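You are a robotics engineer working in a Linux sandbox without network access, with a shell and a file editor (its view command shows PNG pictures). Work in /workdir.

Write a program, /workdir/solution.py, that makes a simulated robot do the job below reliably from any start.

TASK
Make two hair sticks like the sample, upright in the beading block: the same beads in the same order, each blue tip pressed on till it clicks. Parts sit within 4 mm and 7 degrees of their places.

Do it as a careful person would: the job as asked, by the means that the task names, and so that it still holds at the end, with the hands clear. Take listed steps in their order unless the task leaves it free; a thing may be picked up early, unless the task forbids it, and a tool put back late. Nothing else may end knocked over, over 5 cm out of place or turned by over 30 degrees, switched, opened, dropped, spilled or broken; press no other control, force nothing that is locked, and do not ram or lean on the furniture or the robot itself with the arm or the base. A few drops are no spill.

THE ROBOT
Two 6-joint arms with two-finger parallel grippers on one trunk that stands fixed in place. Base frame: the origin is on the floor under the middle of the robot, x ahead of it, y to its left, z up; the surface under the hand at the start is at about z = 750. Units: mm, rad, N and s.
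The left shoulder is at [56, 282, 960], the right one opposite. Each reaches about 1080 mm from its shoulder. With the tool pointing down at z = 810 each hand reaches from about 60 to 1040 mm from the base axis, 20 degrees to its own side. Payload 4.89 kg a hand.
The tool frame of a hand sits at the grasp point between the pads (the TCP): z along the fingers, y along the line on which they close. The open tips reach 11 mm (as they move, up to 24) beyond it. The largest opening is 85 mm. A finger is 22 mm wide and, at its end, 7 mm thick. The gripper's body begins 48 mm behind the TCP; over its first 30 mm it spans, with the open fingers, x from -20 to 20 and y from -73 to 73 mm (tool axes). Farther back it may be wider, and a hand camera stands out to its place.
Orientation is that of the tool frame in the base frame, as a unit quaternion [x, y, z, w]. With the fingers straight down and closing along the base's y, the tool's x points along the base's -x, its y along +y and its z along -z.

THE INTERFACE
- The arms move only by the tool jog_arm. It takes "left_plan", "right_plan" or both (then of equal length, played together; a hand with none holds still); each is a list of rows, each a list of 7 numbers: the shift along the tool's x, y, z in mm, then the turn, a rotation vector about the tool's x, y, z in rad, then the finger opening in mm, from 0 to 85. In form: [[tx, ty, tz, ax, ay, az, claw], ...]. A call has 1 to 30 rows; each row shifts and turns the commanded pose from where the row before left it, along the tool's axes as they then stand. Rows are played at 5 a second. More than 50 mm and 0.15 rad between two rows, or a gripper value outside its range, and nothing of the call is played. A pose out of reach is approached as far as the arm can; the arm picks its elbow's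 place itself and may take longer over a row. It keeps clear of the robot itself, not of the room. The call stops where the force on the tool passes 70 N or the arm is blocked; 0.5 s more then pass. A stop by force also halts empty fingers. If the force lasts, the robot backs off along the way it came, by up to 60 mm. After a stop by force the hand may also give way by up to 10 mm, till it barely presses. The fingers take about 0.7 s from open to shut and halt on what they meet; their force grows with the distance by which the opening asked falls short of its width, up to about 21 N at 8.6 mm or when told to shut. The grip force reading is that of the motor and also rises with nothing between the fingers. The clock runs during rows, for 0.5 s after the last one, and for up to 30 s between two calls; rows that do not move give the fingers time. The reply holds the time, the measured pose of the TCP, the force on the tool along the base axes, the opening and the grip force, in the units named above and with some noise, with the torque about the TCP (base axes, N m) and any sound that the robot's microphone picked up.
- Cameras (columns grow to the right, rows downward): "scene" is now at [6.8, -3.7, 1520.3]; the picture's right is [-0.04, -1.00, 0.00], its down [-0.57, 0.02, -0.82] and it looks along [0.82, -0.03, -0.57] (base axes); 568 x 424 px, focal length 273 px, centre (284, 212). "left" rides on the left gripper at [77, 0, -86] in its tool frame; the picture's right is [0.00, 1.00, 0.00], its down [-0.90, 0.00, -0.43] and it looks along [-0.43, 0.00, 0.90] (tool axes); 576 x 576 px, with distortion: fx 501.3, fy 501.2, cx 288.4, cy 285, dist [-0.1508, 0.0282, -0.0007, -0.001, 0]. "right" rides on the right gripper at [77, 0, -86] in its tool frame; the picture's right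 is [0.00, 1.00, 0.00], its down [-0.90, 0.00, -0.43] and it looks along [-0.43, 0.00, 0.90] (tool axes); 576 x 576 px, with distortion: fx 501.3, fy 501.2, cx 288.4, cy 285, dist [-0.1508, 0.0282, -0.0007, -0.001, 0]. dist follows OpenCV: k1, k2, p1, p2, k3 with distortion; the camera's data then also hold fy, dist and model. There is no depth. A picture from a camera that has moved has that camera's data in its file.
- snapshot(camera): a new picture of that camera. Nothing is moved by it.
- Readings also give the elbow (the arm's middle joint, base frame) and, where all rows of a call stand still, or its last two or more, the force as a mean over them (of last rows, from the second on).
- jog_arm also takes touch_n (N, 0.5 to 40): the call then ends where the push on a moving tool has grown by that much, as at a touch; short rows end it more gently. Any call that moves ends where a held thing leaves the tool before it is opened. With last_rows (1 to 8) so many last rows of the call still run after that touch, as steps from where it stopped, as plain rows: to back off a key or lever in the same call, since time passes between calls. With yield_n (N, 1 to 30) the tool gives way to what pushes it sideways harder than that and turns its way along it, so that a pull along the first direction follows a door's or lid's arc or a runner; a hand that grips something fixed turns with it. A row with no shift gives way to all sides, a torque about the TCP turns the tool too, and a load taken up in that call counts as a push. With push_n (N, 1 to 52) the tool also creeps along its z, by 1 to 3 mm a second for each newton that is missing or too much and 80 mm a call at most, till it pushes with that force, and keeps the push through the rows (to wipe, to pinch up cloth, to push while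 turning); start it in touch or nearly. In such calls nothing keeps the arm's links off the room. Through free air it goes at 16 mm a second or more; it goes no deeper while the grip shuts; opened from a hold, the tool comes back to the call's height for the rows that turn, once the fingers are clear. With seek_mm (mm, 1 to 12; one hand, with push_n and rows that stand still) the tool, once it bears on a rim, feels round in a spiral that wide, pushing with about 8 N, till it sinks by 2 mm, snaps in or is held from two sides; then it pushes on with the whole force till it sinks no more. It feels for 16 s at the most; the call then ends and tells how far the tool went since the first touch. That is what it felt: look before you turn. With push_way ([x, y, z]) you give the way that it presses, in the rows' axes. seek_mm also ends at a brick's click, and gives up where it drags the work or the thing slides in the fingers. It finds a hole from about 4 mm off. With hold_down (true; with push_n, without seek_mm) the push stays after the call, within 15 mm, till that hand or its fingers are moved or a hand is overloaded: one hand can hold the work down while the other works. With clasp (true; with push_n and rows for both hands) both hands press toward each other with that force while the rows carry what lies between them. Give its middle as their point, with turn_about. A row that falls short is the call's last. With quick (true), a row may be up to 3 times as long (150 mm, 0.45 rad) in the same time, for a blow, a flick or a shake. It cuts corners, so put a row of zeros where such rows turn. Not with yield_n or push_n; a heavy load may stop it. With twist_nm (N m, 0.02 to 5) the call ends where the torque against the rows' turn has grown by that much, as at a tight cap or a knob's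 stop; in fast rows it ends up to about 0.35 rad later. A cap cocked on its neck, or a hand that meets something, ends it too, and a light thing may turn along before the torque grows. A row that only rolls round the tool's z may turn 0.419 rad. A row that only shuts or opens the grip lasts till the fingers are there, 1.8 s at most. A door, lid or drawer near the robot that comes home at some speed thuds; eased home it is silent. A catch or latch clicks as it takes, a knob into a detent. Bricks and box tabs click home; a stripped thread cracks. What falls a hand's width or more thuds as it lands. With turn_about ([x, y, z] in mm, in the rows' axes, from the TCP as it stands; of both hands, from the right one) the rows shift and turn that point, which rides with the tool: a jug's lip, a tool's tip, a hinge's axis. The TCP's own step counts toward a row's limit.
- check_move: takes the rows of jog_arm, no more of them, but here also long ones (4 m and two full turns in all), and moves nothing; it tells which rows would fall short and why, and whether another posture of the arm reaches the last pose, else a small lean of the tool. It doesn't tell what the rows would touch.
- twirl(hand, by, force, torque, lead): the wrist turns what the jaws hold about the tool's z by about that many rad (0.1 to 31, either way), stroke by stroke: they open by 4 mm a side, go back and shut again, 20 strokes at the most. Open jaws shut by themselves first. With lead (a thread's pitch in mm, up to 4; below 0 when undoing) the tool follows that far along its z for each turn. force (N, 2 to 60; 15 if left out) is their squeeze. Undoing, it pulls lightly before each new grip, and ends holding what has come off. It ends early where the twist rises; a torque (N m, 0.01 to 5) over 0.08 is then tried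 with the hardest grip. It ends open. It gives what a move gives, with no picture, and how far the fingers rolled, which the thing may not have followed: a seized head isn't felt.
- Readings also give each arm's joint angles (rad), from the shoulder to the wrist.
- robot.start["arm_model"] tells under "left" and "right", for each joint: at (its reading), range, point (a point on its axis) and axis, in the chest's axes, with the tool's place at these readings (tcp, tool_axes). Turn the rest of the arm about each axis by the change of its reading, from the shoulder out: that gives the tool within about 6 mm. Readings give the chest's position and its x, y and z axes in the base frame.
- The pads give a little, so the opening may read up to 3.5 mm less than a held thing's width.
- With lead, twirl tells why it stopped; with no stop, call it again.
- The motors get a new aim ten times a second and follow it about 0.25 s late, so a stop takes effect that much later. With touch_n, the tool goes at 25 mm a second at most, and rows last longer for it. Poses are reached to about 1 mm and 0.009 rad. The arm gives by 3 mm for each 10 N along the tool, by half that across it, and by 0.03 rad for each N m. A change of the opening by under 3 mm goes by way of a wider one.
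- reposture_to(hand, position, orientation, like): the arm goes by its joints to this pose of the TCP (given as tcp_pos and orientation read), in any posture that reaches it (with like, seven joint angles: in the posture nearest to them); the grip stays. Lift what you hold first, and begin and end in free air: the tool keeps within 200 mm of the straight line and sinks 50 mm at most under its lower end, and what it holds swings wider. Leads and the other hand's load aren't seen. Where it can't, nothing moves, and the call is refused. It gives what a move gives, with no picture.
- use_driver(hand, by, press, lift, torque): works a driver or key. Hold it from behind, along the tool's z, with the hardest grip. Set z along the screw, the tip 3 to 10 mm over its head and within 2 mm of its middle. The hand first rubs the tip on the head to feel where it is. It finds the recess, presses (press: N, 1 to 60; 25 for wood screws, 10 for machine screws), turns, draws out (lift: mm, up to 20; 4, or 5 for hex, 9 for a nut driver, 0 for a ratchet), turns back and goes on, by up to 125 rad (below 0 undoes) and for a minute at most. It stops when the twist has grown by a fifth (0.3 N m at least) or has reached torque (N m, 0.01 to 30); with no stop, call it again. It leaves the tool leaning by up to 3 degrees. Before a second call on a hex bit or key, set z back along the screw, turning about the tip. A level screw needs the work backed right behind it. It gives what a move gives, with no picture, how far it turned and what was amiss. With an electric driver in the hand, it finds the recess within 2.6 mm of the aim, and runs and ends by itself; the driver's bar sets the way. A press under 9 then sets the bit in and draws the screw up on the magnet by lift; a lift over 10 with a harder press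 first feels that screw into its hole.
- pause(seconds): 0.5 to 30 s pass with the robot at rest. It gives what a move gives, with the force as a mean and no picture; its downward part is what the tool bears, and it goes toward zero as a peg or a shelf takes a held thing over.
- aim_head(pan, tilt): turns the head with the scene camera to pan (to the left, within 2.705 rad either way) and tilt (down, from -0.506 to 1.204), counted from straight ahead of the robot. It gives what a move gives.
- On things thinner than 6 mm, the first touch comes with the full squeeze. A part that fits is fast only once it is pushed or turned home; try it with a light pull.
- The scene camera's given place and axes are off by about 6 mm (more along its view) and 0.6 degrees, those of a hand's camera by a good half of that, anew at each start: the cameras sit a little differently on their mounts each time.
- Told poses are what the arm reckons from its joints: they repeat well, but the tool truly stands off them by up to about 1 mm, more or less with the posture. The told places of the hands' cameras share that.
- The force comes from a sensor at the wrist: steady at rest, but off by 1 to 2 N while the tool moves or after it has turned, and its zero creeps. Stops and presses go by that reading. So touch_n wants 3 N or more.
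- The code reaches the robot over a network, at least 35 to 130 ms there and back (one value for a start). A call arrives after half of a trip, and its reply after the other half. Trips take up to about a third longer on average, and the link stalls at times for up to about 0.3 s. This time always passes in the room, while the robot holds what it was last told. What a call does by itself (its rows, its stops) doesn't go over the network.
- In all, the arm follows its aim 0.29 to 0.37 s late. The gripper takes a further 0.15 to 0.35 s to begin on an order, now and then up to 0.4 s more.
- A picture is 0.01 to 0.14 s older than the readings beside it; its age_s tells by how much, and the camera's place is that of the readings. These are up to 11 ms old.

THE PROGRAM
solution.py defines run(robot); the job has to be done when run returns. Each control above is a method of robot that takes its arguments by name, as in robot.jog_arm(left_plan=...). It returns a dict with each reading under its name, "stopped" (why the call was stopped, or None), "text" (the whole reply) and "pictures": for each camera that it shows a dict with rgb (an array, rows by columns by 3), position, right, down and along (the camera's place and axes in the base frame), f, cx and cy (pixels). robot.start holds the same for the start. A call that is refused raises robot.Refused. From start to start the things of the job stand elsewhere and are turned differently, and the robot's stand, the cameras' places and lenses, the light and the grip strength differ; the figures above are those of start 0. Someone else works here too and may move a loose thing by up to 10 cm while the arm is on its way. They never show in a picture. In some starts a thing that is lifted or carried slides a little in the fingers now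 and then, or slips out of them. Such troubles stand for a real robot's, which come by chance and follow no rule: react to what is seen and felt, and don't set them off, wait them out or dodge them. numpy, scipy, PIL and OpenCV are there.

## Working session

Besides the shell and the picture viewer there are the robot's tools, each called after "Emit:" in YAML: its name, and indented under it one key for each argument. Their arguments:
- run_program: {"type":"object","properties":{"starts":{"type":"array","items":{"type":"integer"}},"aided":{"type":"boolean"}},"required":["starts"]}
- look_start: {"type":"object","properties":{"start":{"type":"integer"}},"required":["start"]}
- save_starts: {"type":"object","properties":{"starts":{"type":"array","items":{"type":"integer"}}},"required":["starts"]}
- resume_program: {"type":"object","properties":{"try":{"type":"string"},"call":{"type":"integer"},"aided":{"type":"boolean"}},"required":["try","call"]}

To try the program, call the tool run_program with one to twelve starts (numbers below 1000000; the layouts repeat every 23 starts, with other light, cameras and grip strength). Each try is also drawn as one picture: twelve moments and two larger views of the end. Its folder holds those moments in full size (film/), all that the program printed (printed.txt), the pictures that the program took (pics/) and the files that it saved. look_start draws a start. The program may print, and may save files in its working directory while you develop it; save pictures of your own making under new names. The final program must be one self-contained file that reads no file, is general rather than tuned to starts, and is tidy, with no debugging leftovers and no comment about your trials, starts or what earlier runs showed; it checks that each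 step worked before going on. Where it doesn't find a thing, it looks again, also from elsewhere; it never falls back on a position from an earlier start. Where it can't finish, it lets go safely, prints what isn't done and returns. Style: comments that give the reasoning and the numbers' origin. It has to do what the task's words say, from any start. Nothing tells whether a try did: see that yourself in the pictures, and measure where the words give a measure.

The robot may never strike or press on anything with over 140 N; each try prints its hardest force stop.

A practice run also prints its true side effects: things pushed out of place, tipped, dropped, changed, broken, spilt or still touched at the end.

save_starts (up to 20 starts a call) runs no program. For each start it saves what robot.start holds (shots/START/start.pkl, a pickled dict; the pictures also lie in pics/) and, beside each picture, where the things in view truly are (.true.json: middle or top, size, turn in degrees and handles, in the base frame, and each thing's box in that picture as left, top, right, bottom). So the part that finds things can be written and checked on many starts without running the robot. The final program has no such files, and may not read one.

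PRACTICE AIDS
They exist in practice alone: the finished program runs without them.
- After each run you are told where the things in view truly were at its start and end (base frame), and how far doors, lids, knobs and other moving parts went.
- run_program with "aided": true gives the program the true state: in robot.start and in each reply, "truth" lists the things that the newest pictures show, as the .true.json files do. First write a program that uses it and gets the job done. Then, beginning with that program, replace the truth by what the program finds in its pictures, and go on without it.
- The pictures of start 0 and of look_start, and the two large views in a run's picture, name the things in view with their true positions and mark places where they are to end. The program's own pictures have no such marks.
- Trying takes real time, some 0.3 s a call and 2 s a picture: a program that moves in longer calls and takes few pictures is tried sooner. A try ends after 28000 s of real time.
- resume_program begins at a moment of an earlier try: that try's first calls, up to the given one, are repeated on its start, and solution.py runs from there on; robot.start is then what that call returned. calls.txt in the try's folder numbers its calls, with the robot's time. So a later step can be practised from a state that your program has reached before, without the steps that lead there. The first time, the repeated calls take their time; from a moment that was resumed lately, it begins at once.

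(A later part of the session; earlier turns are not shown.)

View /tmp/m.png

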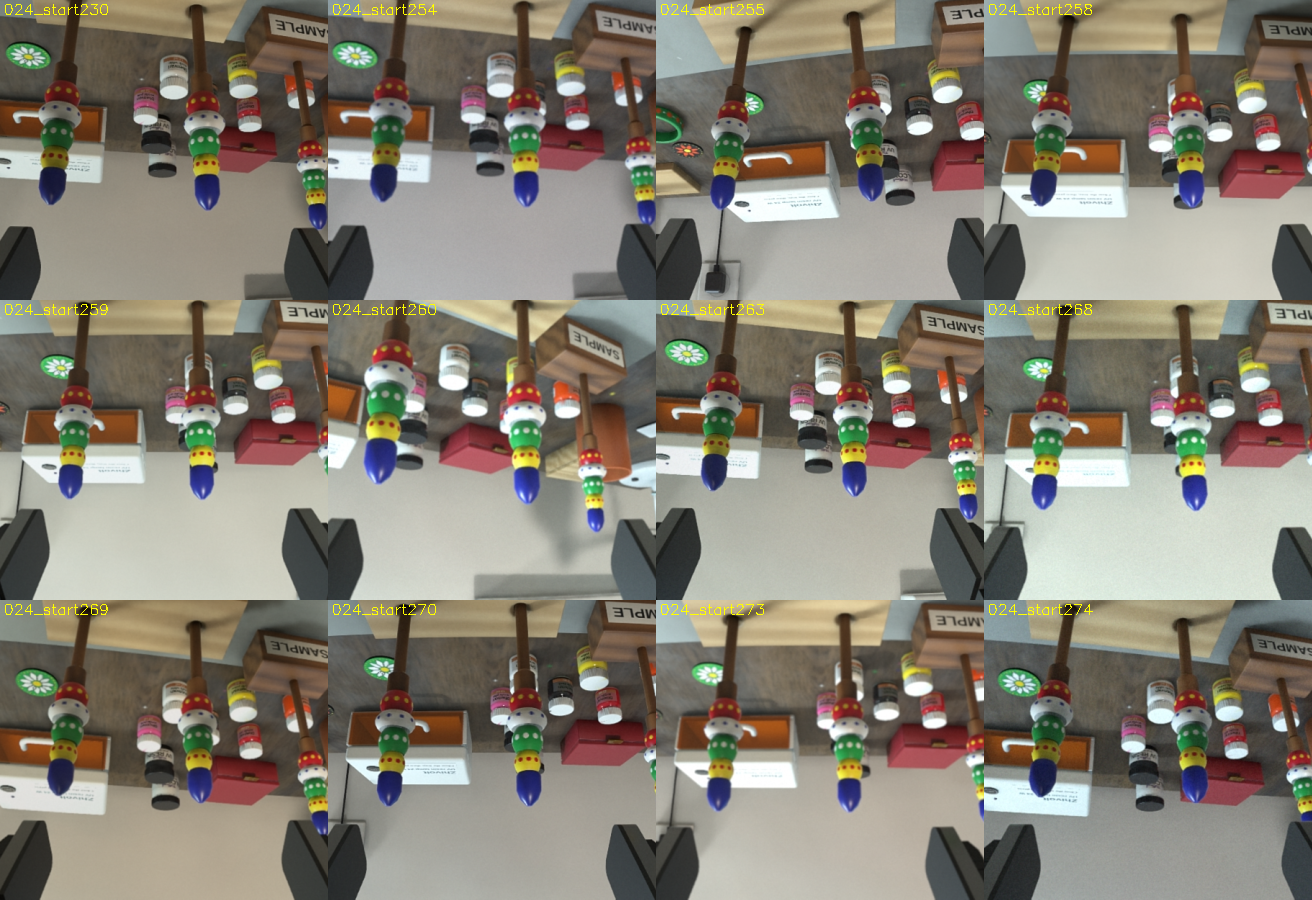

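Emit:
run_program:
  starts: [276,277,278,279,280,281,282,283,284,285,286,287]

```text
start 276: the program ran to its end; ended at 1124 s after 565 calls; force stops 0; side effects: none; picture: runs/025_start276/film.png
truly, at the start (base frame, mm): hair stick middle [695.0, 50.0, 774.0], turned 0.0 degrees; barrel bead middle [769.0, 182.0, 765.0], turned 97.0 degrees; disc bead middle [659.0, 196.0, 759.0], turned 74.0 degrees; round bead middle [718.0, 241.0, 765.0], turned -4.0 degrees; hair stick middle [742.0, 50.0, 774.0], turned 0.0 degrees; barrel bead middle [853.0, 265.0, 765.0], turned -75.0 degrees; disc bead middle [905.0, 64.0, 763.0], turned -78.0 degrees; round bead middle [851.0, -165.0, 765.0], turned -13.0 degrees; small bead middle [899.0, -86.0, 764.0], turned -134.0 degrees; pointed tip middle [790.0, 146.0, 767.0], turned 167.0 degrees; pointed tip middle [718.0, -58.0, 767.0], turned -176.0 degrees; flat paint brush middle [705.0, 385.0, 754.0], turned -98.0 degrees; painted t-shirt middle [553.0, 589.0, 782.0], its own corners (two of the hem, then the upper outer ends) [[474.0, 585.0, 751.0], [546.0, 593.0, 751.0], [602.0, 491.0, 751.0], [498.0, 666.0, 751.0]], the middle of its top edge [637.0, 567.0, 755.0], 20% lying open; resin brush middle [738.0, 385.0, 753.0], turned -94.0 degrees; yellow pendant middle [780.0, 610.0, 805.0], turned -90.0 degrees; banding wheel middle [780.0, 610.0, 798.0], turned to -0.0 degrees (shut 0.0, open 360.0)
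truly, at the end (base frame, mm): hair stick middle [825.0, 91.0, 850.0], turned -48.0 degrees; barrel bead middle [825.0, 9.0, 883.0], turned 108.0 degrees; disc bead middle [824.0, 92.0, 895.0], turned 164.0 degrees; round bead middle [824.0, 92.0, 907.0], turned 27.0 degrees; small bead middle [825.0, 9.0, 921.0], turned -92.0 degrees; hair stick middle [825.0, 10.0, 850.0], turned -69.0 degrees; barrel bead middle [824.0, 92.0, 883.0], turned -93.0 degrees; disc bead middle [825.0, 10.0, 895.0], turned -30.0 degrees; round bead middle [825.0, 10.0, 907.0], turned -3.0 degrees; small bead middle [824.0, 92.0, 921.0], turned -125.0 degrees; pointed tip middle [824.0, 92.0, 936.0], turned 162.0 degrees; painted t-shirt middle [553.0, 589.0, 782.0], its own corners (two of the hem, then the upper outer ends) [[474.0, 585.0, 751.0], [546.0, 593.0, 751.0], [602.0, 491.0, 751.0], [498.0, 666.0, 751.0]], the middle of its top edge [637.0, 567.0, 755.0], 20% lying open; polishing cloth middle [571.0, -605.0, 768.0], its own corners [[503.0, -530.0, 755.0], [485.0, -613.0, 756.0], [652.0, -627.0, 751.0], [612.0, -507.0, 751.0]], 24% lying open; flat paint brush middle [705.0, 385.0, 754.0], turned -98.0 degrees; resin brush middle [738.0, 385.0, 753.0], turned -94.0 degrees; wooden liner brush middle [715.0, -295.0, 753.0], turned 103.0 degrees
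truly, parts that move: banding wheel turns from 0 (shut) to 360 (open) degrees: -0 at the start, -0 to -0 on the way, -0 at the end
The sample, from the collar up: red bead, white bead, green bead, yellow bead
Both hair sticks stand finished in the block.

start 277: the program ran to its end; ended at 1129 s after 568 calls; force stops 0; side effects: none; picture: runs/025_start277/film.png
truly, at the start (base frame, mm): hair stick middle [695.0, 100.0, 774.0], turned 0.0 degrees; barrel bead middle [745.0, 396.0, 759.0], turned 22.0 degrees; disc bead middle [827.0, 311.0, 763.0], turned 168.0 degrees; round bead middle [703.0, 296.0, 765.0], turned 29.0 degrees; hair stick middle [742.0, 100.0, 774.0], turned 0.0 degrees; barrel bead middle [652.0, -37.0, 759.0], turned -39.0 degrees; disc bead middle [895.0, 60.0, 763.0], turned 174.0 degrees; round bead middle [852.0, -106.0, 765.0], turned -32.0 degrees; small bead middle [676.0, 222.0, 764.0], turned 85.0 degrees; pointed tip middle [629.0, 91.0, 757.0], turned -48.0 degrees; pointed tip middle [773.0, -175.0, 760.0], turned 134.0 degrees; flat paint brush middle [705.0, 435.0, 754.0], turned -98.0 degrees; resin brush middle [748.0, 476.0, 753.0], turned -98.0 degrees; painted t-shirt middle [553.0, 639.0, 782.0], its own corners (two of the hem, then the upper outer ends) [[474.0, 635.0, 751.0], [546.0, 643.0, 751.0], [602.0, 541.0, 751.0], [498.0, 716.0, 751.0]], the middle of its top edge [637.0, 617.0, 755.0], 20% lying open; yellow pendant middle [780.0, 660.0, 805.0], turned -90.0 degrees; banding wheel middle [780.0, 660.0, 798.0], turned to -0.0 degrees (shut 0.0, open 360.0)
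truly, at the end (base frame, mm): hair stick middle [827.0, 139.0, 850.0], turned -42.0 degrees; barrel bead middle [825.0, 59.0, 883.0], turned -44.0 degrees; disc bead middle [828.0, 139.0, 895.0], turned 161.0 degrees; round bead middle [828.0, 139.0, 907.0], turned 80.0 degrees; small bead middle [825.0, 59.0, 921.0], turned -121.0 degrees; hair stick middle [825.0, 60.0, 850.0], turned -64.0 degrees; barrel bead middle [828.0, 139.0, 883.0], turned 70.0 degrees; disc bead middle [825.0, 59.0, 895.0], turned 174.0 degrees; round bead middle [825.0, 59.0, 907.0], turned -25.0 degrees; small bead middle [829.0, 139.0, 921.0], turned 99.0 degrees; pointed tip middle [828.0, 139.0, 936.0], turned 134.0 degrees; polishing cloth middle [571.0, -555.0, 768.0], its own corners [[503.0, -480.0, 755.0], [485.0, -563.0, 756.0], [652.0, -577.0, 751.0], [612.0, -457.0, 751.0]], 24% lying open; painted t-shirt middle [553.0, 639.0, 782.0], its own corners (two of the hem, then the upper outer ends) [[474.0, 635.0, 751.0], [546.0, 643.0, 751.0], [602.0, 541.0, 751.0], [498.0, 716.0, 751.0]], the middle of its top edge [637.0, 617.0, 755.0], 20% lying open; flat paint brush middle [705.0, 435.0, 754.0], turned -98.0 degrees; resin brush middle [748.0, 476.0, 753.0], turned -98.0 degrees
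truly, parts that move: banding wheel turns from 0 (shut) to 360 (open) degrees: -0 at the start, -0 to -0 on the way, -0 at the end
The sample, from the collar up: red bead, white bead, green bead, yellow bead
Both hair sticks stand finished in the block.

start 278: the program ran to its end; ended at 1176 s after 598 calls; force stops 0; side effects: none; picture: runs/025_start278/film.png
truly, at the start (base frame, mm): hair stick middle [695.0, 150.0, 774.0], turned 0.0 degrees; barrel bead middle [798.0, 248.0, 765.0], turned 109.0 degrees; disc bead middle [825.0, 345.0, 763.0], turned -75.0 degrees; round bead middle [854.0, 2.0, 765.0], turned -27.0 degrees; small bead middle [908.0, 153.0, 764.0], turned -145.0 degrees; hair stick middle [742.0, 150.0, 774.0], turned 0.0 degrees; barrel bead middle [896.0, 228.0, 765.0], turned 130.0 degrees; disc bead middle [875.0, -53.0, 763.0], turned 72.0 degrees; round bead middle [681.0, -68.0, 765.0], turned -167.0 degrees; small bead middle [688.0, -22.0, 764.0], turned 12.0 degrees; pointed tip middle [652.0, 117.0, 757.0], turned -75.0 degrees; pointed tip middle [812.0, -20.0, 767.0], turned -134.0 degrees; sample middle [882.0, 300.0, 852.0], turned -90.0 degrees; flat paint brush middle [705.0, 485.0, 754.0], turned -98.0 degrees; resin brush middle [738.0, 485.0, 753.0], turned -94.0 degrees; wooden liner brush middle [715.0, -195.0, 753.0], turned 103.0 degrees
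truly, at the end (base frame, mm): hair stick middle [826.0, 191.0, 850.0], turned -40.0 degrees; barrel bead middle [826.0, 192.0, 883.0], turned 103.0 degrees; disc bead middle [826.0, 192.0, 895.0], turned -94.0 degrees; round bead middle [827.0, 193.0, 907.0], turned -19.0 degrees; small bead middle [826.0, 112.0, 921.0], turned -114.0 degrees; hair stick middle [826.0, 111.0, 850.0], turned -62.0 degrees; barrel bead middle [826.0, 112.0, 883.0], turned 127.0 degrees; disc bead middle [826.0, 112.0, 895.0], turned 94.0 degrees; round bead middle [827.0, 112.0, 907.0], turned -125.0 degrees; small bead middle [826.0, 193.0, 921.0], turned 51.0 degrees; pointed tip middle [827.0, 112.0, 936.0], turned -56.0 degrees; pointed tip middle [827.0, 193.0, 936.0], turned -135.0 degrees; polishing cloth middle [571.0, -505.0, 768.0], its own corners [[503.0, -430.0, 755.0], [485.0, -513.0, 756.0], [652.0, -527.0, 751.0], [612.0, -407.0, 751.0]], 24% lying open; painted t-shirt middle [553.0, 689.0, 782.0], its own corners (two of the hem, then the upper outer ends) [[474.0, 685.0, 751.0], [546.0, 693.0, 751.0], [602.0, 591.0, 751.0], [498.0, 766.0, 751.0]], the middle of its top edge [637.0, 667.0, 755.0], 20% lying open; flat paint brush middle [705.0, 485.0, 754.0], turned -98.0 degrees; resin brush middle [738.0, 485.0, 753.0], turned -94.0 degrees
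The sample, from the collar up: red bead, white bead, green bead, yellow bead
Trying again: the yellow bead is no longer where it was.
Both hair sticks stand finished in the block.

start 279: the program ran to its end; ended at 1433 s after 672 calls; force stops 0; side effects: none; picture: runs/025_start279/film.png
truly, at the start (base frame, mm): hair stick middle [745.0, -49.0, 774.0], turned 0.0 degrees; barrel bead middle [945.0, 17.0, 765.0], turned -11.0 degrees; disc bead middle [797.0, 217.0, 757.0], turned 25.0 degrees; small bead middle [960.0, -19.0, 764.0], turned -90.0 degrees; hair stick middle [792.0, -49.0, 774.0], turned 0.0 degrees; barrel bead middle [730.0, -250.0, 765.0], turned -77.0 degrees; disc bead middle [897.0, -231.0, 763.0], turned -12.0 degrees; round bead middle [945.0, -249.0, 765.0], turned 90.0 degrees; small bead middle [894.0, -268.0, 764.0], turned 155.0 degrees; pointed tip middle [727.0, 121.0, 767.0], turned 178.0 degrees; pointed tip middle [822.0, -250.0, 767.0], turned 39.0 degrees; wooden liner brush middle [765.0, -395.0, 753.0], turned 103.0 degrees; flat paint brush middle [755.0, 285.0, 754.0], turned -98.0 degrees; polishing cloth middle [621.0, -705.0, 768.0], its own corners [[553.0, -630.0, 755.0], [535.0, -713.0, 756.0], [703.0, -726.0, 751.0], [662.0, -607.0, 751.0]], 24% lying open; cotton bud middle [835.0, -410.0, 752.0], turned 70.0 degrees; resin brush middle [804.0, 296.0, 753.0], turned -89.0 degrees
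truly, at the end (base frame, mm): hair stick middle [875.0, -9.0, 850.0], turned 104.0 degrees; barrel bead middle [876.0, -92.0, 883.0], turned -43.0 degrees; disc bead middle [876.0, -8.0, 895.0], turned -94.0 degrees; round bead middle [876.0, -8.0, 907.0], turned -35.0 degrees; small bead middle [876.0, -92.0, 921.0], turned -105.0 degrees; hair stick middle [876.0, -91.0, 850.0], turned -44.0 degrees; barrel bead middle [876.0, -8.0, 883.0], turned 130.0 degrees; disc bead middle [876.0, -92.0, 895.0], turned 11.0 degrees; round bead middle [877.0, -92.0, 907.0], turned 96.0 degrees; pointed tip middle [876.0, -92.0, 936.0], turned 170.0 degrees; painted t-shirt middle [603.0, 489.0, 782.0], its own corners (two of the hem, then the upper outer ends) [[524.0, 485.0, 751.0], [596.0, 493.0, 751.0], [652.0, 391.0, 751.0], [548.0, 566.0, 751.0]], the middle of its top edge [687.0, 467.0, 755.0], 20% lying open
truly, parts that move: banding wheel turns from 0 (shut) to 360 (open) degrees: -0 at the start, -0 to -0 on the way, -0 at the end; curing lamp button slides from 0 (shut) to 2 (open) mm: -0 at the start, -0 to -0 on the way, -0 at the end
The sample, from the collar up: red bead, white bead, green bead, yellow bead
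Trying again: the right arm did not arrive: stopped in row 10 (right hand): the held thing left the tool; the commanded pose is now the measured one.
Trying again: the left arm did not arrive: stopped in row 5 (left hand): the held thing left the tool; the commanded pose is now the measured one.
Trying again: no camera can get a view of [1164.   -3.  761.].
Trying again: the blue tip did not go in place.
Both hair sticks stand finished in the block.

start 280: the program ran to its end; ended at 1048 s after 559 calls; force stops 0; side effects: none; picture: runs/025_start280/film.png
truly, at the start (base frame, mm): hair stick middle [745.0, 150.0, 774.0], turned 0.0 degrees; barrel bead middle [845.0, 268.0, 765.0], turned 24.0 degrees; disc bead middle [726.0, 445.0, 755.0], turned 27.0 degrees; small bead middle [805.0, 291.0, 764.0], turned -36.0 degrees; hair stick middle [792.0, 150.0, 774.0], turned 0.0 degrees; barrel bead middle [775.0, -68.0, 765.0], turned -73.0 degrees; round bead middle [954.0, 201.0, 765.0], turned 108.0 degrees; small bead middle [827.0, 34.0, 764.0], turned -4.0 degrees; pointed tip middle [932.0, 39.0, 767.0], turned -176.0 degrees; pointed tip middle [725.0, 36.0, 767.0], turned 77.0 degrees; flat paint brush middle [755.0, 485.0, 754.0], turned -98.0 degrees; wooden liner brush middle [765.0, -195.0, 753.0], turned 103.0 degrees; resin brush middle [788.0, 485.0, 753.0], turned -94.0 degrees; cotton bud middle [835.0, -210.0, 752.0], turned 70.0 degrees; cotton bud middle [858.0, -235.0, 752.0], turned 81.0 degrees; blue paint jar lid middle [875.0, -125.0, 785.0], turned -80.0 degrees
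truly, at the end (base frame, mm): hair stick middle [875.0, 189.0, 850.0], turned -43.0 degrees; barrel bead middle [876.0, 188.0, 883.0], turned 25.0 degrees; disc bead middle [872.0, 108.0, 895.0], turned 125.0 degrees; round bead middle [876.0, 187.0, 907.0], turned 170.0 degrees; small bead middle [872.0, 108.0, 921.0], turned -31.0 degrees; hair stick middle [874.0, 109.0, 850.0], turned -66.0 degrees; barrel bead middle [873.0, 108.0, 883.0], turned -59.0 degrees; disc bead middle [876.0, 187.0, 895.0], turned -23.0 degrees; round bead middle [872.0, 108.0, 907.0], turned 164.0 degrees; small bead middle [876.0, 187.0, 921.0], turned 10.0 degrees; pointed tip middle [876.0, 187.0, 936.0], turned -167.0 degrees; pointed tip middle [872.0, 108.0, 936.0], turned 158.0 degrees; polishing cloth middle [621.0, -505.0, 768.0], its own corners [[553.0, -430.0, 755.0], [535.0, -513.0, 756.0], [702.0, -527.0, 751.0], [662.0, -407.0, 751.0]], 24% lying open; painted t-shirt middle [603.0, 689.0, 782.0], its own corners (two of the hem, then the upper outer ends) [[524.0, 685.0, 751.0], [596.0, 693.0, 751.0], [652.0, 591.0, 751.0], [548.0, 766.0, 751.0]], the middle of its top edge [687.0, 667.0, 755.0], 20% lying open
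truly, parts that move: banding wheel turns from 0 (shut) to 360 (open) degrees: -0 at the start, -0 to -0 on the way, -0 at the end
The sample, from the collar up: red bead, white bead, green bead, yellow bead
Both hair sticks stand finished in the block.

start 281: the program ran to its end; ended at 1155 s after 573 calls; force stops 0; side effects: none; picture: runs/025_start281/film.png
truly, at the start (base frame, mm): hair stick middle [745.0, -50.0, 774.0], turned 0.0 degrees; barrel bead middle [807.0, 230.0, 759.0], turned 135.0 degrees; disc bead middle [798.0, -179.0, 763.0], turned -32.0 degrees; round bead middle [819.0, 112.0, 765.0], turned 28.0 degrees; small bead middle [739.0, 167.0, 764.0], turned 152.0 degrees; hair stick middle [792.0, -50.0, 774.0], turned 0.0 degrees; barrel bead middle [822.0, -4.0, 765.0], turned 177.0 degrees; disc bead middle [938.0, -215.0, 763.0], turned -13.0 degrees; round bead middle [740.0, -290.0, 757.0], turned 51.0 degrees; small bead middle [929.0, -166.0, 764.0], turned -16.0 degrees; pointed tip middle [793.0, 178.0, 767.0], turned 33.0 degrees; wooden liner brush middle [765.0, -395.0, 753.0], turned 103.0 degrees; blue paint jar lid middle [875.0, -325.0, 785.0], turned -80.0 degrees; blue paint jar middle [875.0, -325.0, 768.0], turned -80.0 degrees; cotton bud middle [835.0, -410.0, 752.0], turned 70.0 degrees; flat paint brush middle [755.0, 285.0, 754.0], turned -98.0 degrees
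truly, at the end (base frame, mm): hair stick middle [876.0, -10.0, 850.0], turned -19.0 degrees; barrel bead middle [877.0, -10.0, 883.0], turned -101.0 degrees; disc bead middle [877.0, -10.0, 895.0], turned -59.0 degrees; round bead middle [877.0, -10.0, 907.0], turned 39.0 degrees; small bead middle [877.0, -10.0, 921.0], turned -138.0 degrees; hair stick middle [876.0, -90.0, 850.0], turned -53.0 degrees; barrel bead middle [877.0, -90.0, 883.0], turned 162.0 degrees; disc bead middle [878.0, -89.0, 895.0], turned -11.0 degrees; round bead middle [878.0, -90.0, 907.0], turned 48.0 degrees; small bead middle [878.0, -89.0, 921.0], turned -12.0 degrees; pointed tip middle [877.0, -10.0, 936.0], turned 110.0 degrees; painted t-shirt middle [603.0, 489.0, 782.0], its own corners (two of the hem, then the upper outer ends) [[524.0, 485.0, 751.0], [596.0, 493.0, 751.0], [652.0, 391.0, 751.0], [548.0, 566.0, 751.0]], the middle of its top edge [687.0, 467.0, 755.0], 20% lying open
truly, parts that move: banding wheel turns from 0 (shut) to 360 (open) degrees: -0 at the start, -0 to -0 on the way, -0 at the end; curing lamp button slides from 0 (shut) to 2 (open) mm: -0 at the start, -0 to -0 on the way, -0 at the end; curing lamp drawer slides from 0 (shut) to 100 (open) mm: 0 at the start, 0 to 0 on the way, 0 at the end
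The sample, from the collar up: red bead, white bead, green bead, yellow bead
Both hair sticks stand finished in the block.

start 282: the program ran to its end; ended at 1143 s after 564 calls; force stops 0; side effects: none; picture: runs/025_start282/film.png
truly, at the start (base frame, mm): hair stick middle [745.0, -50.0, 774.0], turned 0.0 degrees; barrel bead middle [749.0, -160.0, 765.0], turned -89.0 degrees; disc bead middle [958.0, -21.0, 763.0], turned 65.0 degrees; round bead middle [792.0, -161.0, 765.0], turned -118.0 degrees; small bead middle [789.0, 150.0, 764.0], turned 172.0 degrees; hair stick middle [792.0, -50.0, 774.0], turned 0.0 degrees; barrel bead middle [726.0, -320.0, 757.0], turned -69.0 degrees; disc bead middle [729.0, 116.0, 763.0], turned 36.0 degrees; round bead middle [772.0, -255.0, 765.0], turned 163.0 degrees; pointed tip middle [791.0, 109.0, 767.0], turned -47.0 degrees; pointed tip middle [916.0, -240.0, 767.0], turned -46.0 degrees; wooden liner brush middle [765.0, -395.0, 753.0], turned 103.0 degrees; blue paint jar lid middle [875.0, -325.0, 785.0], turned -80.0 degrees; cotton bud middle [835.0, -410.0, 752.0], turned 70.0 degrees; blue paint jar middle [875.0, -325.0, 768.0], turned -80.0 degrees; cotton bud middle [858.0, -435.0, 752.0], turned 81.0 degrees
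truly, at the end (base frame, mm): hair stick middle [875.0, -10.0, 850.0], turned -13.0 degrees; barrel bead middle [876.0, -92.0, 883.0], turned -134.0 degrees; disc bead middle [876.0, -93.0, 895.0], turned 19.0 degrees; round bead middle [876.0, -93.0, 907.0], turned -137.0 degrees; small bead middle [875.0, -9.0, 921.0], turned -137.0 degrees; hair stick middle [875.0, -91.0, 850.0], turned -51.0 degrees; barrel bead middle [875.0, -10.0, 883.0], turned 101.0 degrees; disc bead middle [875.0, -10.0, 895.0], turned 109.0 degrees; round bead middle [875.0, -10.0, 907.0], turned 134.0 degrees; small bead middle [876.0, -93.0, 921.0], turned -111.0 degrees; pointed tip middle [875.0, -9.0, 936.0], turned 14.0 degrees; painted t-shirt middle [603.0, 489.0, 782.0], its own corners (two of the hem, then the upper outer ends) [[524.0, 485.0, 751.0], [596.0, 493.0, 751.0], [652.0, 391.0, 751.0], [548.0, 566.0, 751.0]], the middle of its top edge [687.0, 467.0, 755.0], 20% lying open
truly, parts that move: banding wheel turns from 0 (shut) to 360 (open) degrees: -0 at the start, -0 to -0 on the way, -0 at the end; curing lamp button slides from 0 (shut) to 2 (open) mm: -0 at the start, -0 to -0 on the way, -0 at the end
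The sample, from the collar up: red bead, white bead, green bead, yellow bead
Both hair sticks stand finished in the block.

start 283: the program ran to its end; ended at 1364 s after 645 calls; force stops 0; side effects: none; picture: runs/025_start283/film.png
truly, at the start (base frame, mm): hair stick middle [795.0, 150.0, 774.0], turned 0.0 degrees; barrel bead middle [932.0, 365.0, 765.0], turned 25.0 degrees; disc bead middle [759.0, 81.0, 760.0], turned -17.0 degrees; round bead middle [860.0, 14.0, 765.0], turned -170.0 degrees; hair stick middle [842.0, 150.0, 774.0], turned 0.0 degrees; barrel bead middle [942.0, 11.0, 765.0], turned 103.0 degrees; round bead middle [983.0, 66.0, 765.0], turned -81.0 degrees; small bead middle [870.0, -147.0, 756.0], turned -50.0 degrees; pointed tip middle [744.0, 33.0, 757.0], turned -58.0 degrees; pointed tip middle [833.0, -102.0, 757.0], turned 155.0 degrees; wooden liner brush middle [815.0, -195.0, 753.0], turned 103.0 degrees; cotton bud middle [885.0, -210.0, 752.0], turned 70.0 degrees; blue paint jar lid middle [925.0, -125.0, 785.0], turned -80.0 degrees; cotton bud middle [908.0, -235.0, 752.0], turned 81.0 degrees; blue paint jar middle [925.0, -125.0, 768.0], turned -80.0 degrees; necklace middle [922.0, -312.0, 752.0], turned -90.0 degrees
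truly, at the end (base frame, mm): hair stick middle [926.0, 190.0, 850.0], turned 33.0 degrees; barrel bead middle [927.0, 189.0, 883.0], turned 54.0 degrees; round bead middle [927.0, 189.0, 907.0], turned 170.0 degrees; hair stick middle [924.0, 111.0, 850.0], turned 20.0 degrees; barrel bead middle [924.0, 111.0, 883.0], turned 110.0 degrees; disc bead middle [927.0, 190.0, 895.0], turned 92.0 degrees; small bead middle [928.0, 189.0, 921.0], turned -15.0 degrees; pointed tip middle [970.0, 242.0, 765.0], turned -139.0 degrees; polishing cloth middle [671.0, -505.0, 768.0], its own corners [[603.0, -430.0, 755.0], [585.0, -513.0, 756.0], [752.0, -527.0, 751.0], [712.0, -407.0, 751.0]], 24% lying open
truly, parts that move: banding wheel turns from 0 (shut) to 360 (open) degrees: -0 at the start, -0 to -0 on the way, -0 at the end
The sample, from the collar up: red bead, white bead, green bead, yellow bead
Trying again: the blue tip has slid too far in the fingers.
Trying again: the blue tip has slid too far in the fingers.
Trying again: the blue tip is not seen in its place.
Trying again: there is no room to grip the blue tip at [969. 242. 765.].
Trying again: there is no room to grip the blue tip at [969. 242. 765.].
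Trying again: there is no room to grip the blue tip at [969. 242. 765.].
Trying again: there is no room to grip the blue tip at [969. 242. 765.].
Trying again: there is no room to grip the blue tip at [969. 242. 765.].
Trying again: there is no room to grip the blue tip at [969. 242. 765.].
Not done: the left hair stick: there is no room to grip the blue tip at [969. 242. 765.].

start 284: the program ran to its end; ended at 1073 s after 531 calls; force stops 0; side effects: none; picture: runs/025_start284/film.png
truly, at the start (base frame, mm): hair stick middle [695.0, 0.0, 774.0], turned 0.0 degrees; barrel bead middle [690.0, 196.0, 765.0], turned -154.0 degrees; disc bead middle [827.0, 196.0, 763.0], turned -47.0 degrees; round bead middle [727.0, -160.0, 765.0], turned -165.0 degrees; small bead middle [728.0, 244.0, 757.0], turned 173.0 degrees; hair stick middle [742.0, 0.0, 774.0], turned 0.0 degrees; barrel bead middle [908.0, -165.0, 765.0], turned 121.0 degrees; disc bead middle [790.0, -112.0, 763.0], turned 85.0 degrees; round bead middle [759.0, -296.0, 757.0], turned -22.0 degrees; small bead middle [805.0, 137.0, 764.0], turned 158.0 degrees; pointed tip middle [669.0, 148.0, 767.0], turned -38.0 degrees; pointed tip middle [710.0, -227.0, 767.0], turned 89.0 degrees; flat paint brush middle [705.0, 335.0, 754.0], turned -98.0 degrees; wooden liner brush middle [715.0, -345.0, 753.0], turned 103.0 degrees; blue paint jar lid middle [825.0, -275.0, 785.0], turned -80.0 degrees; resin brush middle [738.0, 335.0, 753.0], turned -94.0 degrees
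truly, at the end (base frame, mm): hair stick middle [825.0, 39.0, 850.0], turned -16.0 degrees; barrel bead middle [825.0, 38.0, 883.0], turned -173.0 degrees; disc bead middle [824.0, -38.0, 895.0], turned -65.0 degrees; round bead middle [826.0, 37.0, 907.0], turned 156.0 degrees; small bead middle [826.0, 38.0, 921.0], turned -162.0 degrees; hair stick middle [824.0, -39.0, 850.0], turned -48.0 degrees; barrel bead middle [824.0, -38.0, 883.0], turned 134.0 degrees; disc bead middle [826.0, 38.0, 895.0], turned 69.0 degrees; round bead middle [824.0, -39.0, 907.0], turned -28.0 degrees; small bead middle [824.0, -38.0, 921.0], turned 130.0 degrees; pointed tip middle [826.0, 37.0, 936.0], turned 38.0 degrees; pointed tip middle [824.0, -38.0, 936.0], turned 25.0 degrees; painted t-shirt middle [553.0, 539.0, 782.0], its own corners (two of the hem, then the upper outer ends) [[474.0, 535.0, 751.0], [546.0, 543.0, 751.0], [602.0, 441.0, 751.0], [498.0, 616.0, 751.0]], the middle of its top edge [637.0, 517.0, 755.0], 20% lying open; polishing cloth middle [571.0, -655.0, 768.0], its own corners [[503.0, -580.0, 755.0], [484.0, -663.0, 756.0], [652.0, -677.0, 751.0], [612.0, -557.0, 751.0]], 24% lying open; flat paint brush middle [705.0, 335.0, 754.0], turned -98.0 degrees; wooden liner brush middle [715.0, -345.0, 753.0], turned 103.0 degrees
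truly, parts that move: banding wheel turns from 0 (shut) to 360 (open) degrees: -0 at the start, -0 to -0 on the way, -0 at the end; curing lamp button slides from 0 (shut) to 2 (open) mm: -0 at the start, -0 to -0 on the way, -0 at the end; curing lamp drawer slides from 0 (shut) to 100 (open) mm: 0 at the start, 0 to 0 on the way, 0 at the end
The sample, from the collar up: red bead, white bead, green bead, yellow bead
Both hair sticks stand finished in the block.

start 285: the program ran to its end; ended at 1158 s after 588 calls; force stops 0; side effects: none; picture: runs/025_start285/film.png
truly, at the start (base frame, mm): hair stick middle [695.0, 100.0, 774.0], turned 0.0 degrees; barrel bead middle [753.0, 382.0, 757.0], turned 19.0 degrees; disc bead middle [706.0, 284.0, 763.0], turned -31.0 degrees; round bead middle [716.0, 341.0, 758.0], turned -100.0 degrees; small bead middle [860.0, -4.0, 764.0], turned -139.0 degrees; hair stick middle [742.0, 100.0, 774.0], turned 0.0 degrees; disc bead middle [903.0, -45.0, 763.0], turned -17.0 degrees; round bead middle [755.0, -163.0, 757.0], turned -12.0 degrees; small bead middle [872.0, -139.0, 756.0], turned -125.0 degrees; pointed tip middle [654.0, 261.0, 757.0], turned 91.0 degrees; pointed tip middle [700.0, -89.0, 767.0], turned 176.0 degrees; wooden liner brush middle [715.0, -245.0, 753.0], turned 103.0 degrees; flat paint brush middle [706.0, 435.0, 754.0], turned -100.0 degrees; resin brush middle [738.0, 435.0, 753.0], turned -94.0 degrees; blue paint jar lid middle [825.0, -175.0, 785.0], turned -80.0 degrees; blue paint jar middle [825.0, -175.0, 768.0], turned -80.0 degrees
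truly, at the end (base frame, mm): hair stick middle [824.0, 141.0, 850.0], turned -40.0 degrees; barrel bead middle [823.0, 141.0, 883.0], turned 93.0 degrees; disc bead middle [823.0, 142.0, 895.0], turned -35.0 degrees; round bead middle [822.0, 142.0, 907.0], turned 72.0 degrees; small bead middle [822.0, 141.0, 921.0], turned -151.0 degrees; hair stick middle [826.0, 60.0, 850.0], turned -64.0 degrees; barrel bead middle [827.0, 60.0, 883.0], turned 158.0 degrees; disc bead middle [827.0, 60.0, 895.0], turned -9.0 degrees; round bead middle [828.0, 61.0, 907.0], turned -6.0 degrees; small bead middle [828.0, 60.0, 921.0], turned -9.0 degrees; pointed tip middle [822.0, 141.0, 936.0], turned 98.0 degrees; polishing cloth middle [571.0, -555.0, 768.0], its own corners [[503.0, -480.0, 755.0], [485.0, -563.0, 756.0], [652.0, -577.0, 751.0], [612.0, -457.0, 751.0]], 24% lying open; painted t-shirt middle [553.0, 639.0, 782.0], its own corners (two of the hem, then the upper outer ends) [[474.0, 635.0, 751.0], [546.0, 643.0, 751.0], [602.0, 541.0, 751.0], [498.0, 716.0, 751.0]], the middle of its top edge [637.0, 617.0, 755.0], 20% lying open; flat paint brush middle [706.0, 435.0, 754.0], turned -100.0 degrees; resin brush middle [738.0, 435.0, 753.0], turned -94.0 degrees
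truly, parts that move: curing lamp button slides from 0 (shut) to 2 (open) mm: -0 at the start, -0 to -0 on the way, -0 at the end; banding wheel turns from 0 (shut) to 360 (open) degrees: -0 at the start, -0 to -0 on the way, -0 at the end
The sample, from the collar up: red bead, white bead, green bead, yellow bead
Trying again: the red bead has slid too far in the fingers.
Trying again: the white bead is no longer where it was.
Both hair sticks stand finished in the block.

start 286: the program ran to its end; ended at 1122 s after 557 calls; force stops 0; side effects: none; picture: runs/025_start286/film.png
truly, at the start (base frame, mm): hair stick middle [745.0, 50.0, 774.0], turned 0.0 degrees; barrel bead middle [725.0, 312.0, 757.0], turned 154.0 degrees; disc bead middle [722.0, 237.0, 763.0], turned 165.0 degrees; round bead middle [868.0, 231.0, 765.0], turned 141.0 degrees; small bead middle [792.0, 271.0, 764.0], turned -42.0 degrees; hair stick middle [792.0, 50.0, 774.0], turned 0.0 degrees; barrel bead middle [900.0, -200.0, 759.0], turned 146.0 degrees; disc bead middle [915.0, -74.0, 763.0], turned -9.0 degrees; round bead middle [793.0, -61.0, 765.0], turned 76.0 degrees; small bead middle [950.0, -105.0, 764.0], turned -6.0 degrees; pointed tip middle [935.0, 114.0, 767.0], turned 180.0 degrees; pointed tip middle [786.0, 161.0, 767.0], turned -147.0 degrees; wooden liner brush middle [765.0, -295.0, 753.0], turned 103.0 degrees; blue paint jar lid middle [875.0, -225.0, 785.0], turned -80.0 degrees; cotton bud middle [835.0, -310.0, 752.0], turned 70.0 degrees; blue paint jar middle [875.0, -225.0, 768.0], turned -80.0 degrees
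truly, at the end (base frame, mm): hair stick middle [877.0, 90.0, 850.0], turned 8.0 degrees; barrel bead middle [878.0, 10.0, 883.0], turned 21.0 degrees; disc bead middle [878.0, 10.0, 895.0], turned -105.0 degrees; round bead middle [878.0, 91.0, 907.0], turned 127.0 degrees; small bead middle [879.0, 91.0, 921.0], turned -70.0 degrees; hair stick middle [876.0, 10.0, 850.0], turned -28.0 degrees; barrel bead middle [877.0, 90.0, 883.0], turned 103.0 degrees; disc bead middle [878.0, 91.0, 895.0], turned -1.0 degrees; round bead middle [878.0, 10.0, 907.0], turned 83.0 degrees; small bead middle [878.0, 10.0, 921.0], turned -24.0 degrees; pointed tip middle [878.0, 91.0, 936.0], turned -128.0 degrees; painted t-shirt middle [603.0, 589.0, 782.0], its own corners (two of the hem, then the upper outer ends) [[524.0, 585.0, 751.0], [596.0, 593.0, 751.0], [652.0, 491.0, 751.0], [548.0, 666.0, 751.0]], the middle of its top edge [687.0, 567.0, 755.0], 20% lying open; polishing cloth middle [621.0, -605.0, 768.0], its own corners [[553.0, -530.0, 755.0], [535.0, -613.0, 756.0], [702.0, -627.0, 751.0], [662.0, -507.0, 751.0]], 24% lying open; flat paint brush middle [755.0, 385.0, 754.0], turned -98.0 degrees
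The sample, from the collar up: red bead, white bead, green bead, yellow bead
Both hair sticks stand finished in the block.

start 287: the program ran to its end; ended at 1098 s after 569 calls; force stops 0; side effects: none; picture: runs/025_start287/film.png
truly, at the start (base frame, mm): hair stick middle [745.0, 51.0, 774.0], turned 0.0 degrees; barrel bead middle [787.0, 222.0, 765.0], turned 97.0 degrees; disc bead middle [789.0, 336.0, 758.0], turned 64.0 degrees; round bead middle [725.0, 251.0, 765.0], turned -7.0 degrees; small bead middle [854.0, 201.0, 764.0], turned 77.0 degrees; hair stick middle [792.0, 51.0, 774.0], turned 0.0 degrees; barrel bead middle [830.0, 150.0, 765.0], turned -105.0 degrees; disc bead middle [959.0, -237.0, 755.0], turned -69.0 degrees; round bead middle [794.0, -83.0, 765.0], turned -7.0 degrees; small bead middle [725.0, 161.0, 764.0], turned 179.0 degrees; pointed tip middle [722.0, 212.0, 767.0], turned 104.0 degrees; pointed tip middle [716.0, -101.0, 767.0], turned -94.0 degrees; painted t-shirt middle [603.0, 589.0, 782.0], its own corners (two of the hem, then the upper outer ends) [[524.0, 585.0, 751.0], [596.0, 593.0, 751.0], [652.0, 491.0, 751.0], [548.0, 666.0, 751.0]], the middle of its top edge [687.0, 567.0, 755.0], 20% lying open; flat paint brush middle [755.0, 385.0, 754.0], turned -98.0 degrees; resin brush middle [800.0, 395.0, 753.0], turned -94.0 degrees; yellow pendant middle [830.0, 610.0, 805.0], turned -90.0 degrees
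truly, at the end (base frame, mm): hair stick middle [877.0, 89.0, 850.0], turned 21.0 degrees; barrel bead middle [878.0, 10.0, 883.0], turned 147.0 degrees; disc bead middle [878.0, 89.0, 895.0], turned 153.0 degrees; round bead middle [878.0, 89.0, 907.0], turned 38.0 degrees; small bead middle [878.0, 10.0, 921.0], turned 57.0 degrees; hair stick middle [877.0, 10.0, 850.0], turned -29.0 degrees; barrel bead middle [878.0, 89.0, 883.0], turned -107.0 degrees; disc bead middle [878.0, 10.0, 895.0], turned -16.0 degrees; round bead middle [878.0, 10.0, 907.0], turned 12.0 degrees; small bead middle [878.0, 89.0, 921.0], turned 143.0 degrees; pointed tip middle [879.0, 89.0, 936.0], turned -73.0 degrees; painted t-shirt middle [603.0, 589.0, 782.0], its own corners (two of the hem, then the upper outer ends) [[524.0, 585.0, 751.0], [596.0, 593.0, 751.0], [652.0, 491.0, 751.0], [548.0, 666.0, 751.0]], the middle of its top edge [687.0, 567.0, 755.0], 20% lying open; polishing cloth middle [621.0, -605.0, 768.0], its own corners [[553.0, -530.0, 755.0], [535.0, -613.0, 756.0], [703.0, -626.0, 751.0], [662.0, -507.0, 751.0]], 24% lying open; flat paint brush middle [755.0, 385.0, 754.0], turned -98.0 degrees
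truly, parts that move: banding wheel turns from 0 (shut) to 360 (open) degrees: -0 at the start, -0 to -0 on the way, -0 at the end
The sample, from the collar up: red bead, white bead, green bead, yellow bead
Trying again: the stick did not go in place.
Trying again: the red bead is no longer where it was.
Both hair sticks stand finished in the block.
```

```bash
cd /workdir && ls runs/025_start283 runs/025_start283/pics | head -30; ls runs/025_start283/pics | tail -60 | tr '\n' ' '; echo; tail -130 runs/025_start283/calls.txt | cut -c1-220
```

```text
runs/025_start283:
calls.txt
film
film.png
pics
printed.txt
solution.py

runs/025_start283/pics:
000_left.json
000_left.png
000_right.json
000_right.png
000_scene.json
000_scene.png
004_left.json
004_left.png
008_left.json
008_left.png
011_left.json
011_left.png
013_left.json
013_left.png
016_left.json
016_left.png
018_left.json
018_left.png
021_left.json
021_left.png
027_right.json
638_left.json 638_left.png 640_left.json 640_left.png 642_left.json 642_left.png 644_left.json 644_left.png 646_left.json 646_left.png 648_left.json 648_left.png 650_left.json 650_left.png 652_left.json 652_left.png 654_left.json 654_left.png 656_left.json 656_left.png 658_left.json 658_left.png 660_left.json 660_left.png 663_left.json 663_left.png 665_left.json 665_left.png 667_left.json 667_left.png 669_left.json 669_left.png 671_left.json 671_left.png 673_left.json 673_left.png 675_left.json 675_left.png 677_left.json 677_left.png 679_left.json 679_left.png 681_left.json 681_left.png 683_left.json 683_left.png 685_left.json 685_left.png 687_left.json 687_left.png 689_left.json 689_left.png 691_left.json 691_left.png 694_left.json 694_left.png 696_left.json 696_left.png 698_left.json 698_left.png 
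516 1102.3 s snapshot
517 1103.9 s jog_arm
518 1104.0 s snapshot
519 1109.5 s jog_arm
520 1116.6 s jog_arm
521 1118.0 s jog_arm
522 1118.2 s snapshot
523 1120.8 s jog_arm
524 1122.6 s jog_arm
525 1124.4 s jog_arm
526 1126.0 s jog_arm
527 1126.1 s snapshot
528 1134.1 s jog_arm
529 1135.2 s jog_arm
530 1135.3 s snapshot
531 1137.7 s jog_arm
532 1137.8 s snapshot
533 1140.8 s jog_arm
534 1140.9 s snapshot
535 1143.3 s jog_arm
536 1143.4 s snapshot
537 1144.4 s snapshot
538 1151.9 s jog_arm
539 1154.3 s jog_arm
540 1157.2 s jog_arm
541 1158.8 s jog_arm
542 1160.0 s jog_arm
543 1165.9 s jog_arm
544 1167.7 s jog_arm
545 1167.8 s snapshot
546 1169.5 s jog_arm
547 1169.6 s snapshot
548 1171.2 s jog_arm
549 1171.4 s snapshot
550 1177.3 s jog_arm
551 1183.0 s jog_arm
552 1183.1 s snapshot
553 1185.7 s jog_arm
554 1187.5 s jog_arm
555 1189.2 s jog_arm
556 1190.8 s jog_arm
557 1191.1 s snapshot
558 1199.0 s jog_arm
559 1199.1 s snapshot
560 1201.6 s jog_arm
561 1201.7 s snapshot
562 1204.8 s jog_arm
563 1206.2 s jog_arm
564 1206.4 s snapshot
565 1207.8 s jog_arm
566 1209.1 s jog_arm
567 1210.3 s jog_arm
568 1211.5 s jog_arm
569 1212.7 s jog_arm
570 1213.9 s jog_arm
571 1215.1 s jog_arm
572 1216.3 s jog_arm
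573 1217.6 s jog_arm
574 1218.8 s jog_arm
575 1220.0 s jog_arm
576 1221.2 s jog_arm
577 1222.4 s jog_arm
578 1223.6 s jog_arm
579 1224.9 s jog_arm
580 1226.1 s jog_arm
581 1227.2 s jog_arm
582 1228.8 s jog_arm
583 1230.2 s jog_arm
584 1237.7 s jog_arm
585 1242.5 s jog_arm
586 1242.6 s snapshot
587 1244.1 s jog_arm
588 1244.2 s snapshot
589 1245.6 s jog_arm
590 1245.8 s snapshot
591 1249.8 s jog_arm
592 1249.9 s snapshot
593 1251.3 s jog_arm
594 1251.5 s snapshot
595 1252.9 s jog_arm
596 1253.0 s snapshot
597 1260.4 s jog_arm
598 1260.5 s snapshot
599 1262.3 s jog_arm
600 1262.5 s snapshot
601 1264.1 s jog_arm
602 1264.2 s snapshot
603 1267.8 s jog_arm
604 1267.9 s snapshot
605 1269.9 s jog_arm
606 1270.0 s snapshot
607 1273.3 s jog_arm
608 1273.4 s snapshot
609 1282.4 s jog_arm
610 1282.5 s snapshot
611 1284.6 s jog_arm
612 1284.7 s snapshot
613 1287.8 s jog_arm
614 1287.9 s snapshot
615 1296.0 s jog_arm
616 1296.1 s snapshot
617 1298.2 s jog_arm
618 1298.3 s snapshot
619 1301.3 s jog_arm
620 1301.4 s snapshot
621 1309.7 s jog_arm
622 1309.8 s snapshot
623 1311.8 s jog_arm
624 1312.0 s snapshot
625 1315.0 s jog_arm
626 1315.1 s snapshot
627 1323.4 s jog_arm
628 1323.5 s snapshot
629 1325.6 s jog_arm
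630 1325.7 s snapshot
631 1328.8 s jog_arm
632 1328.9 s snapshot
633 1336.9 s jog_arm
634 1337.0 s snapshot
635 1339.1 s jog_arm
636 1339.2 s snapshot
637 1342.3 s jog_arm
638 1342.4 s snapshot
639 1349.9 s jog_arm
640 1350.0 s snapshot
641 1352.1 s jog_arm
642 1352.2 s snapshot
643 1355.3 s jog_arm
644 1355.4 s snapshot
645 1364.2 s jog_arm
```

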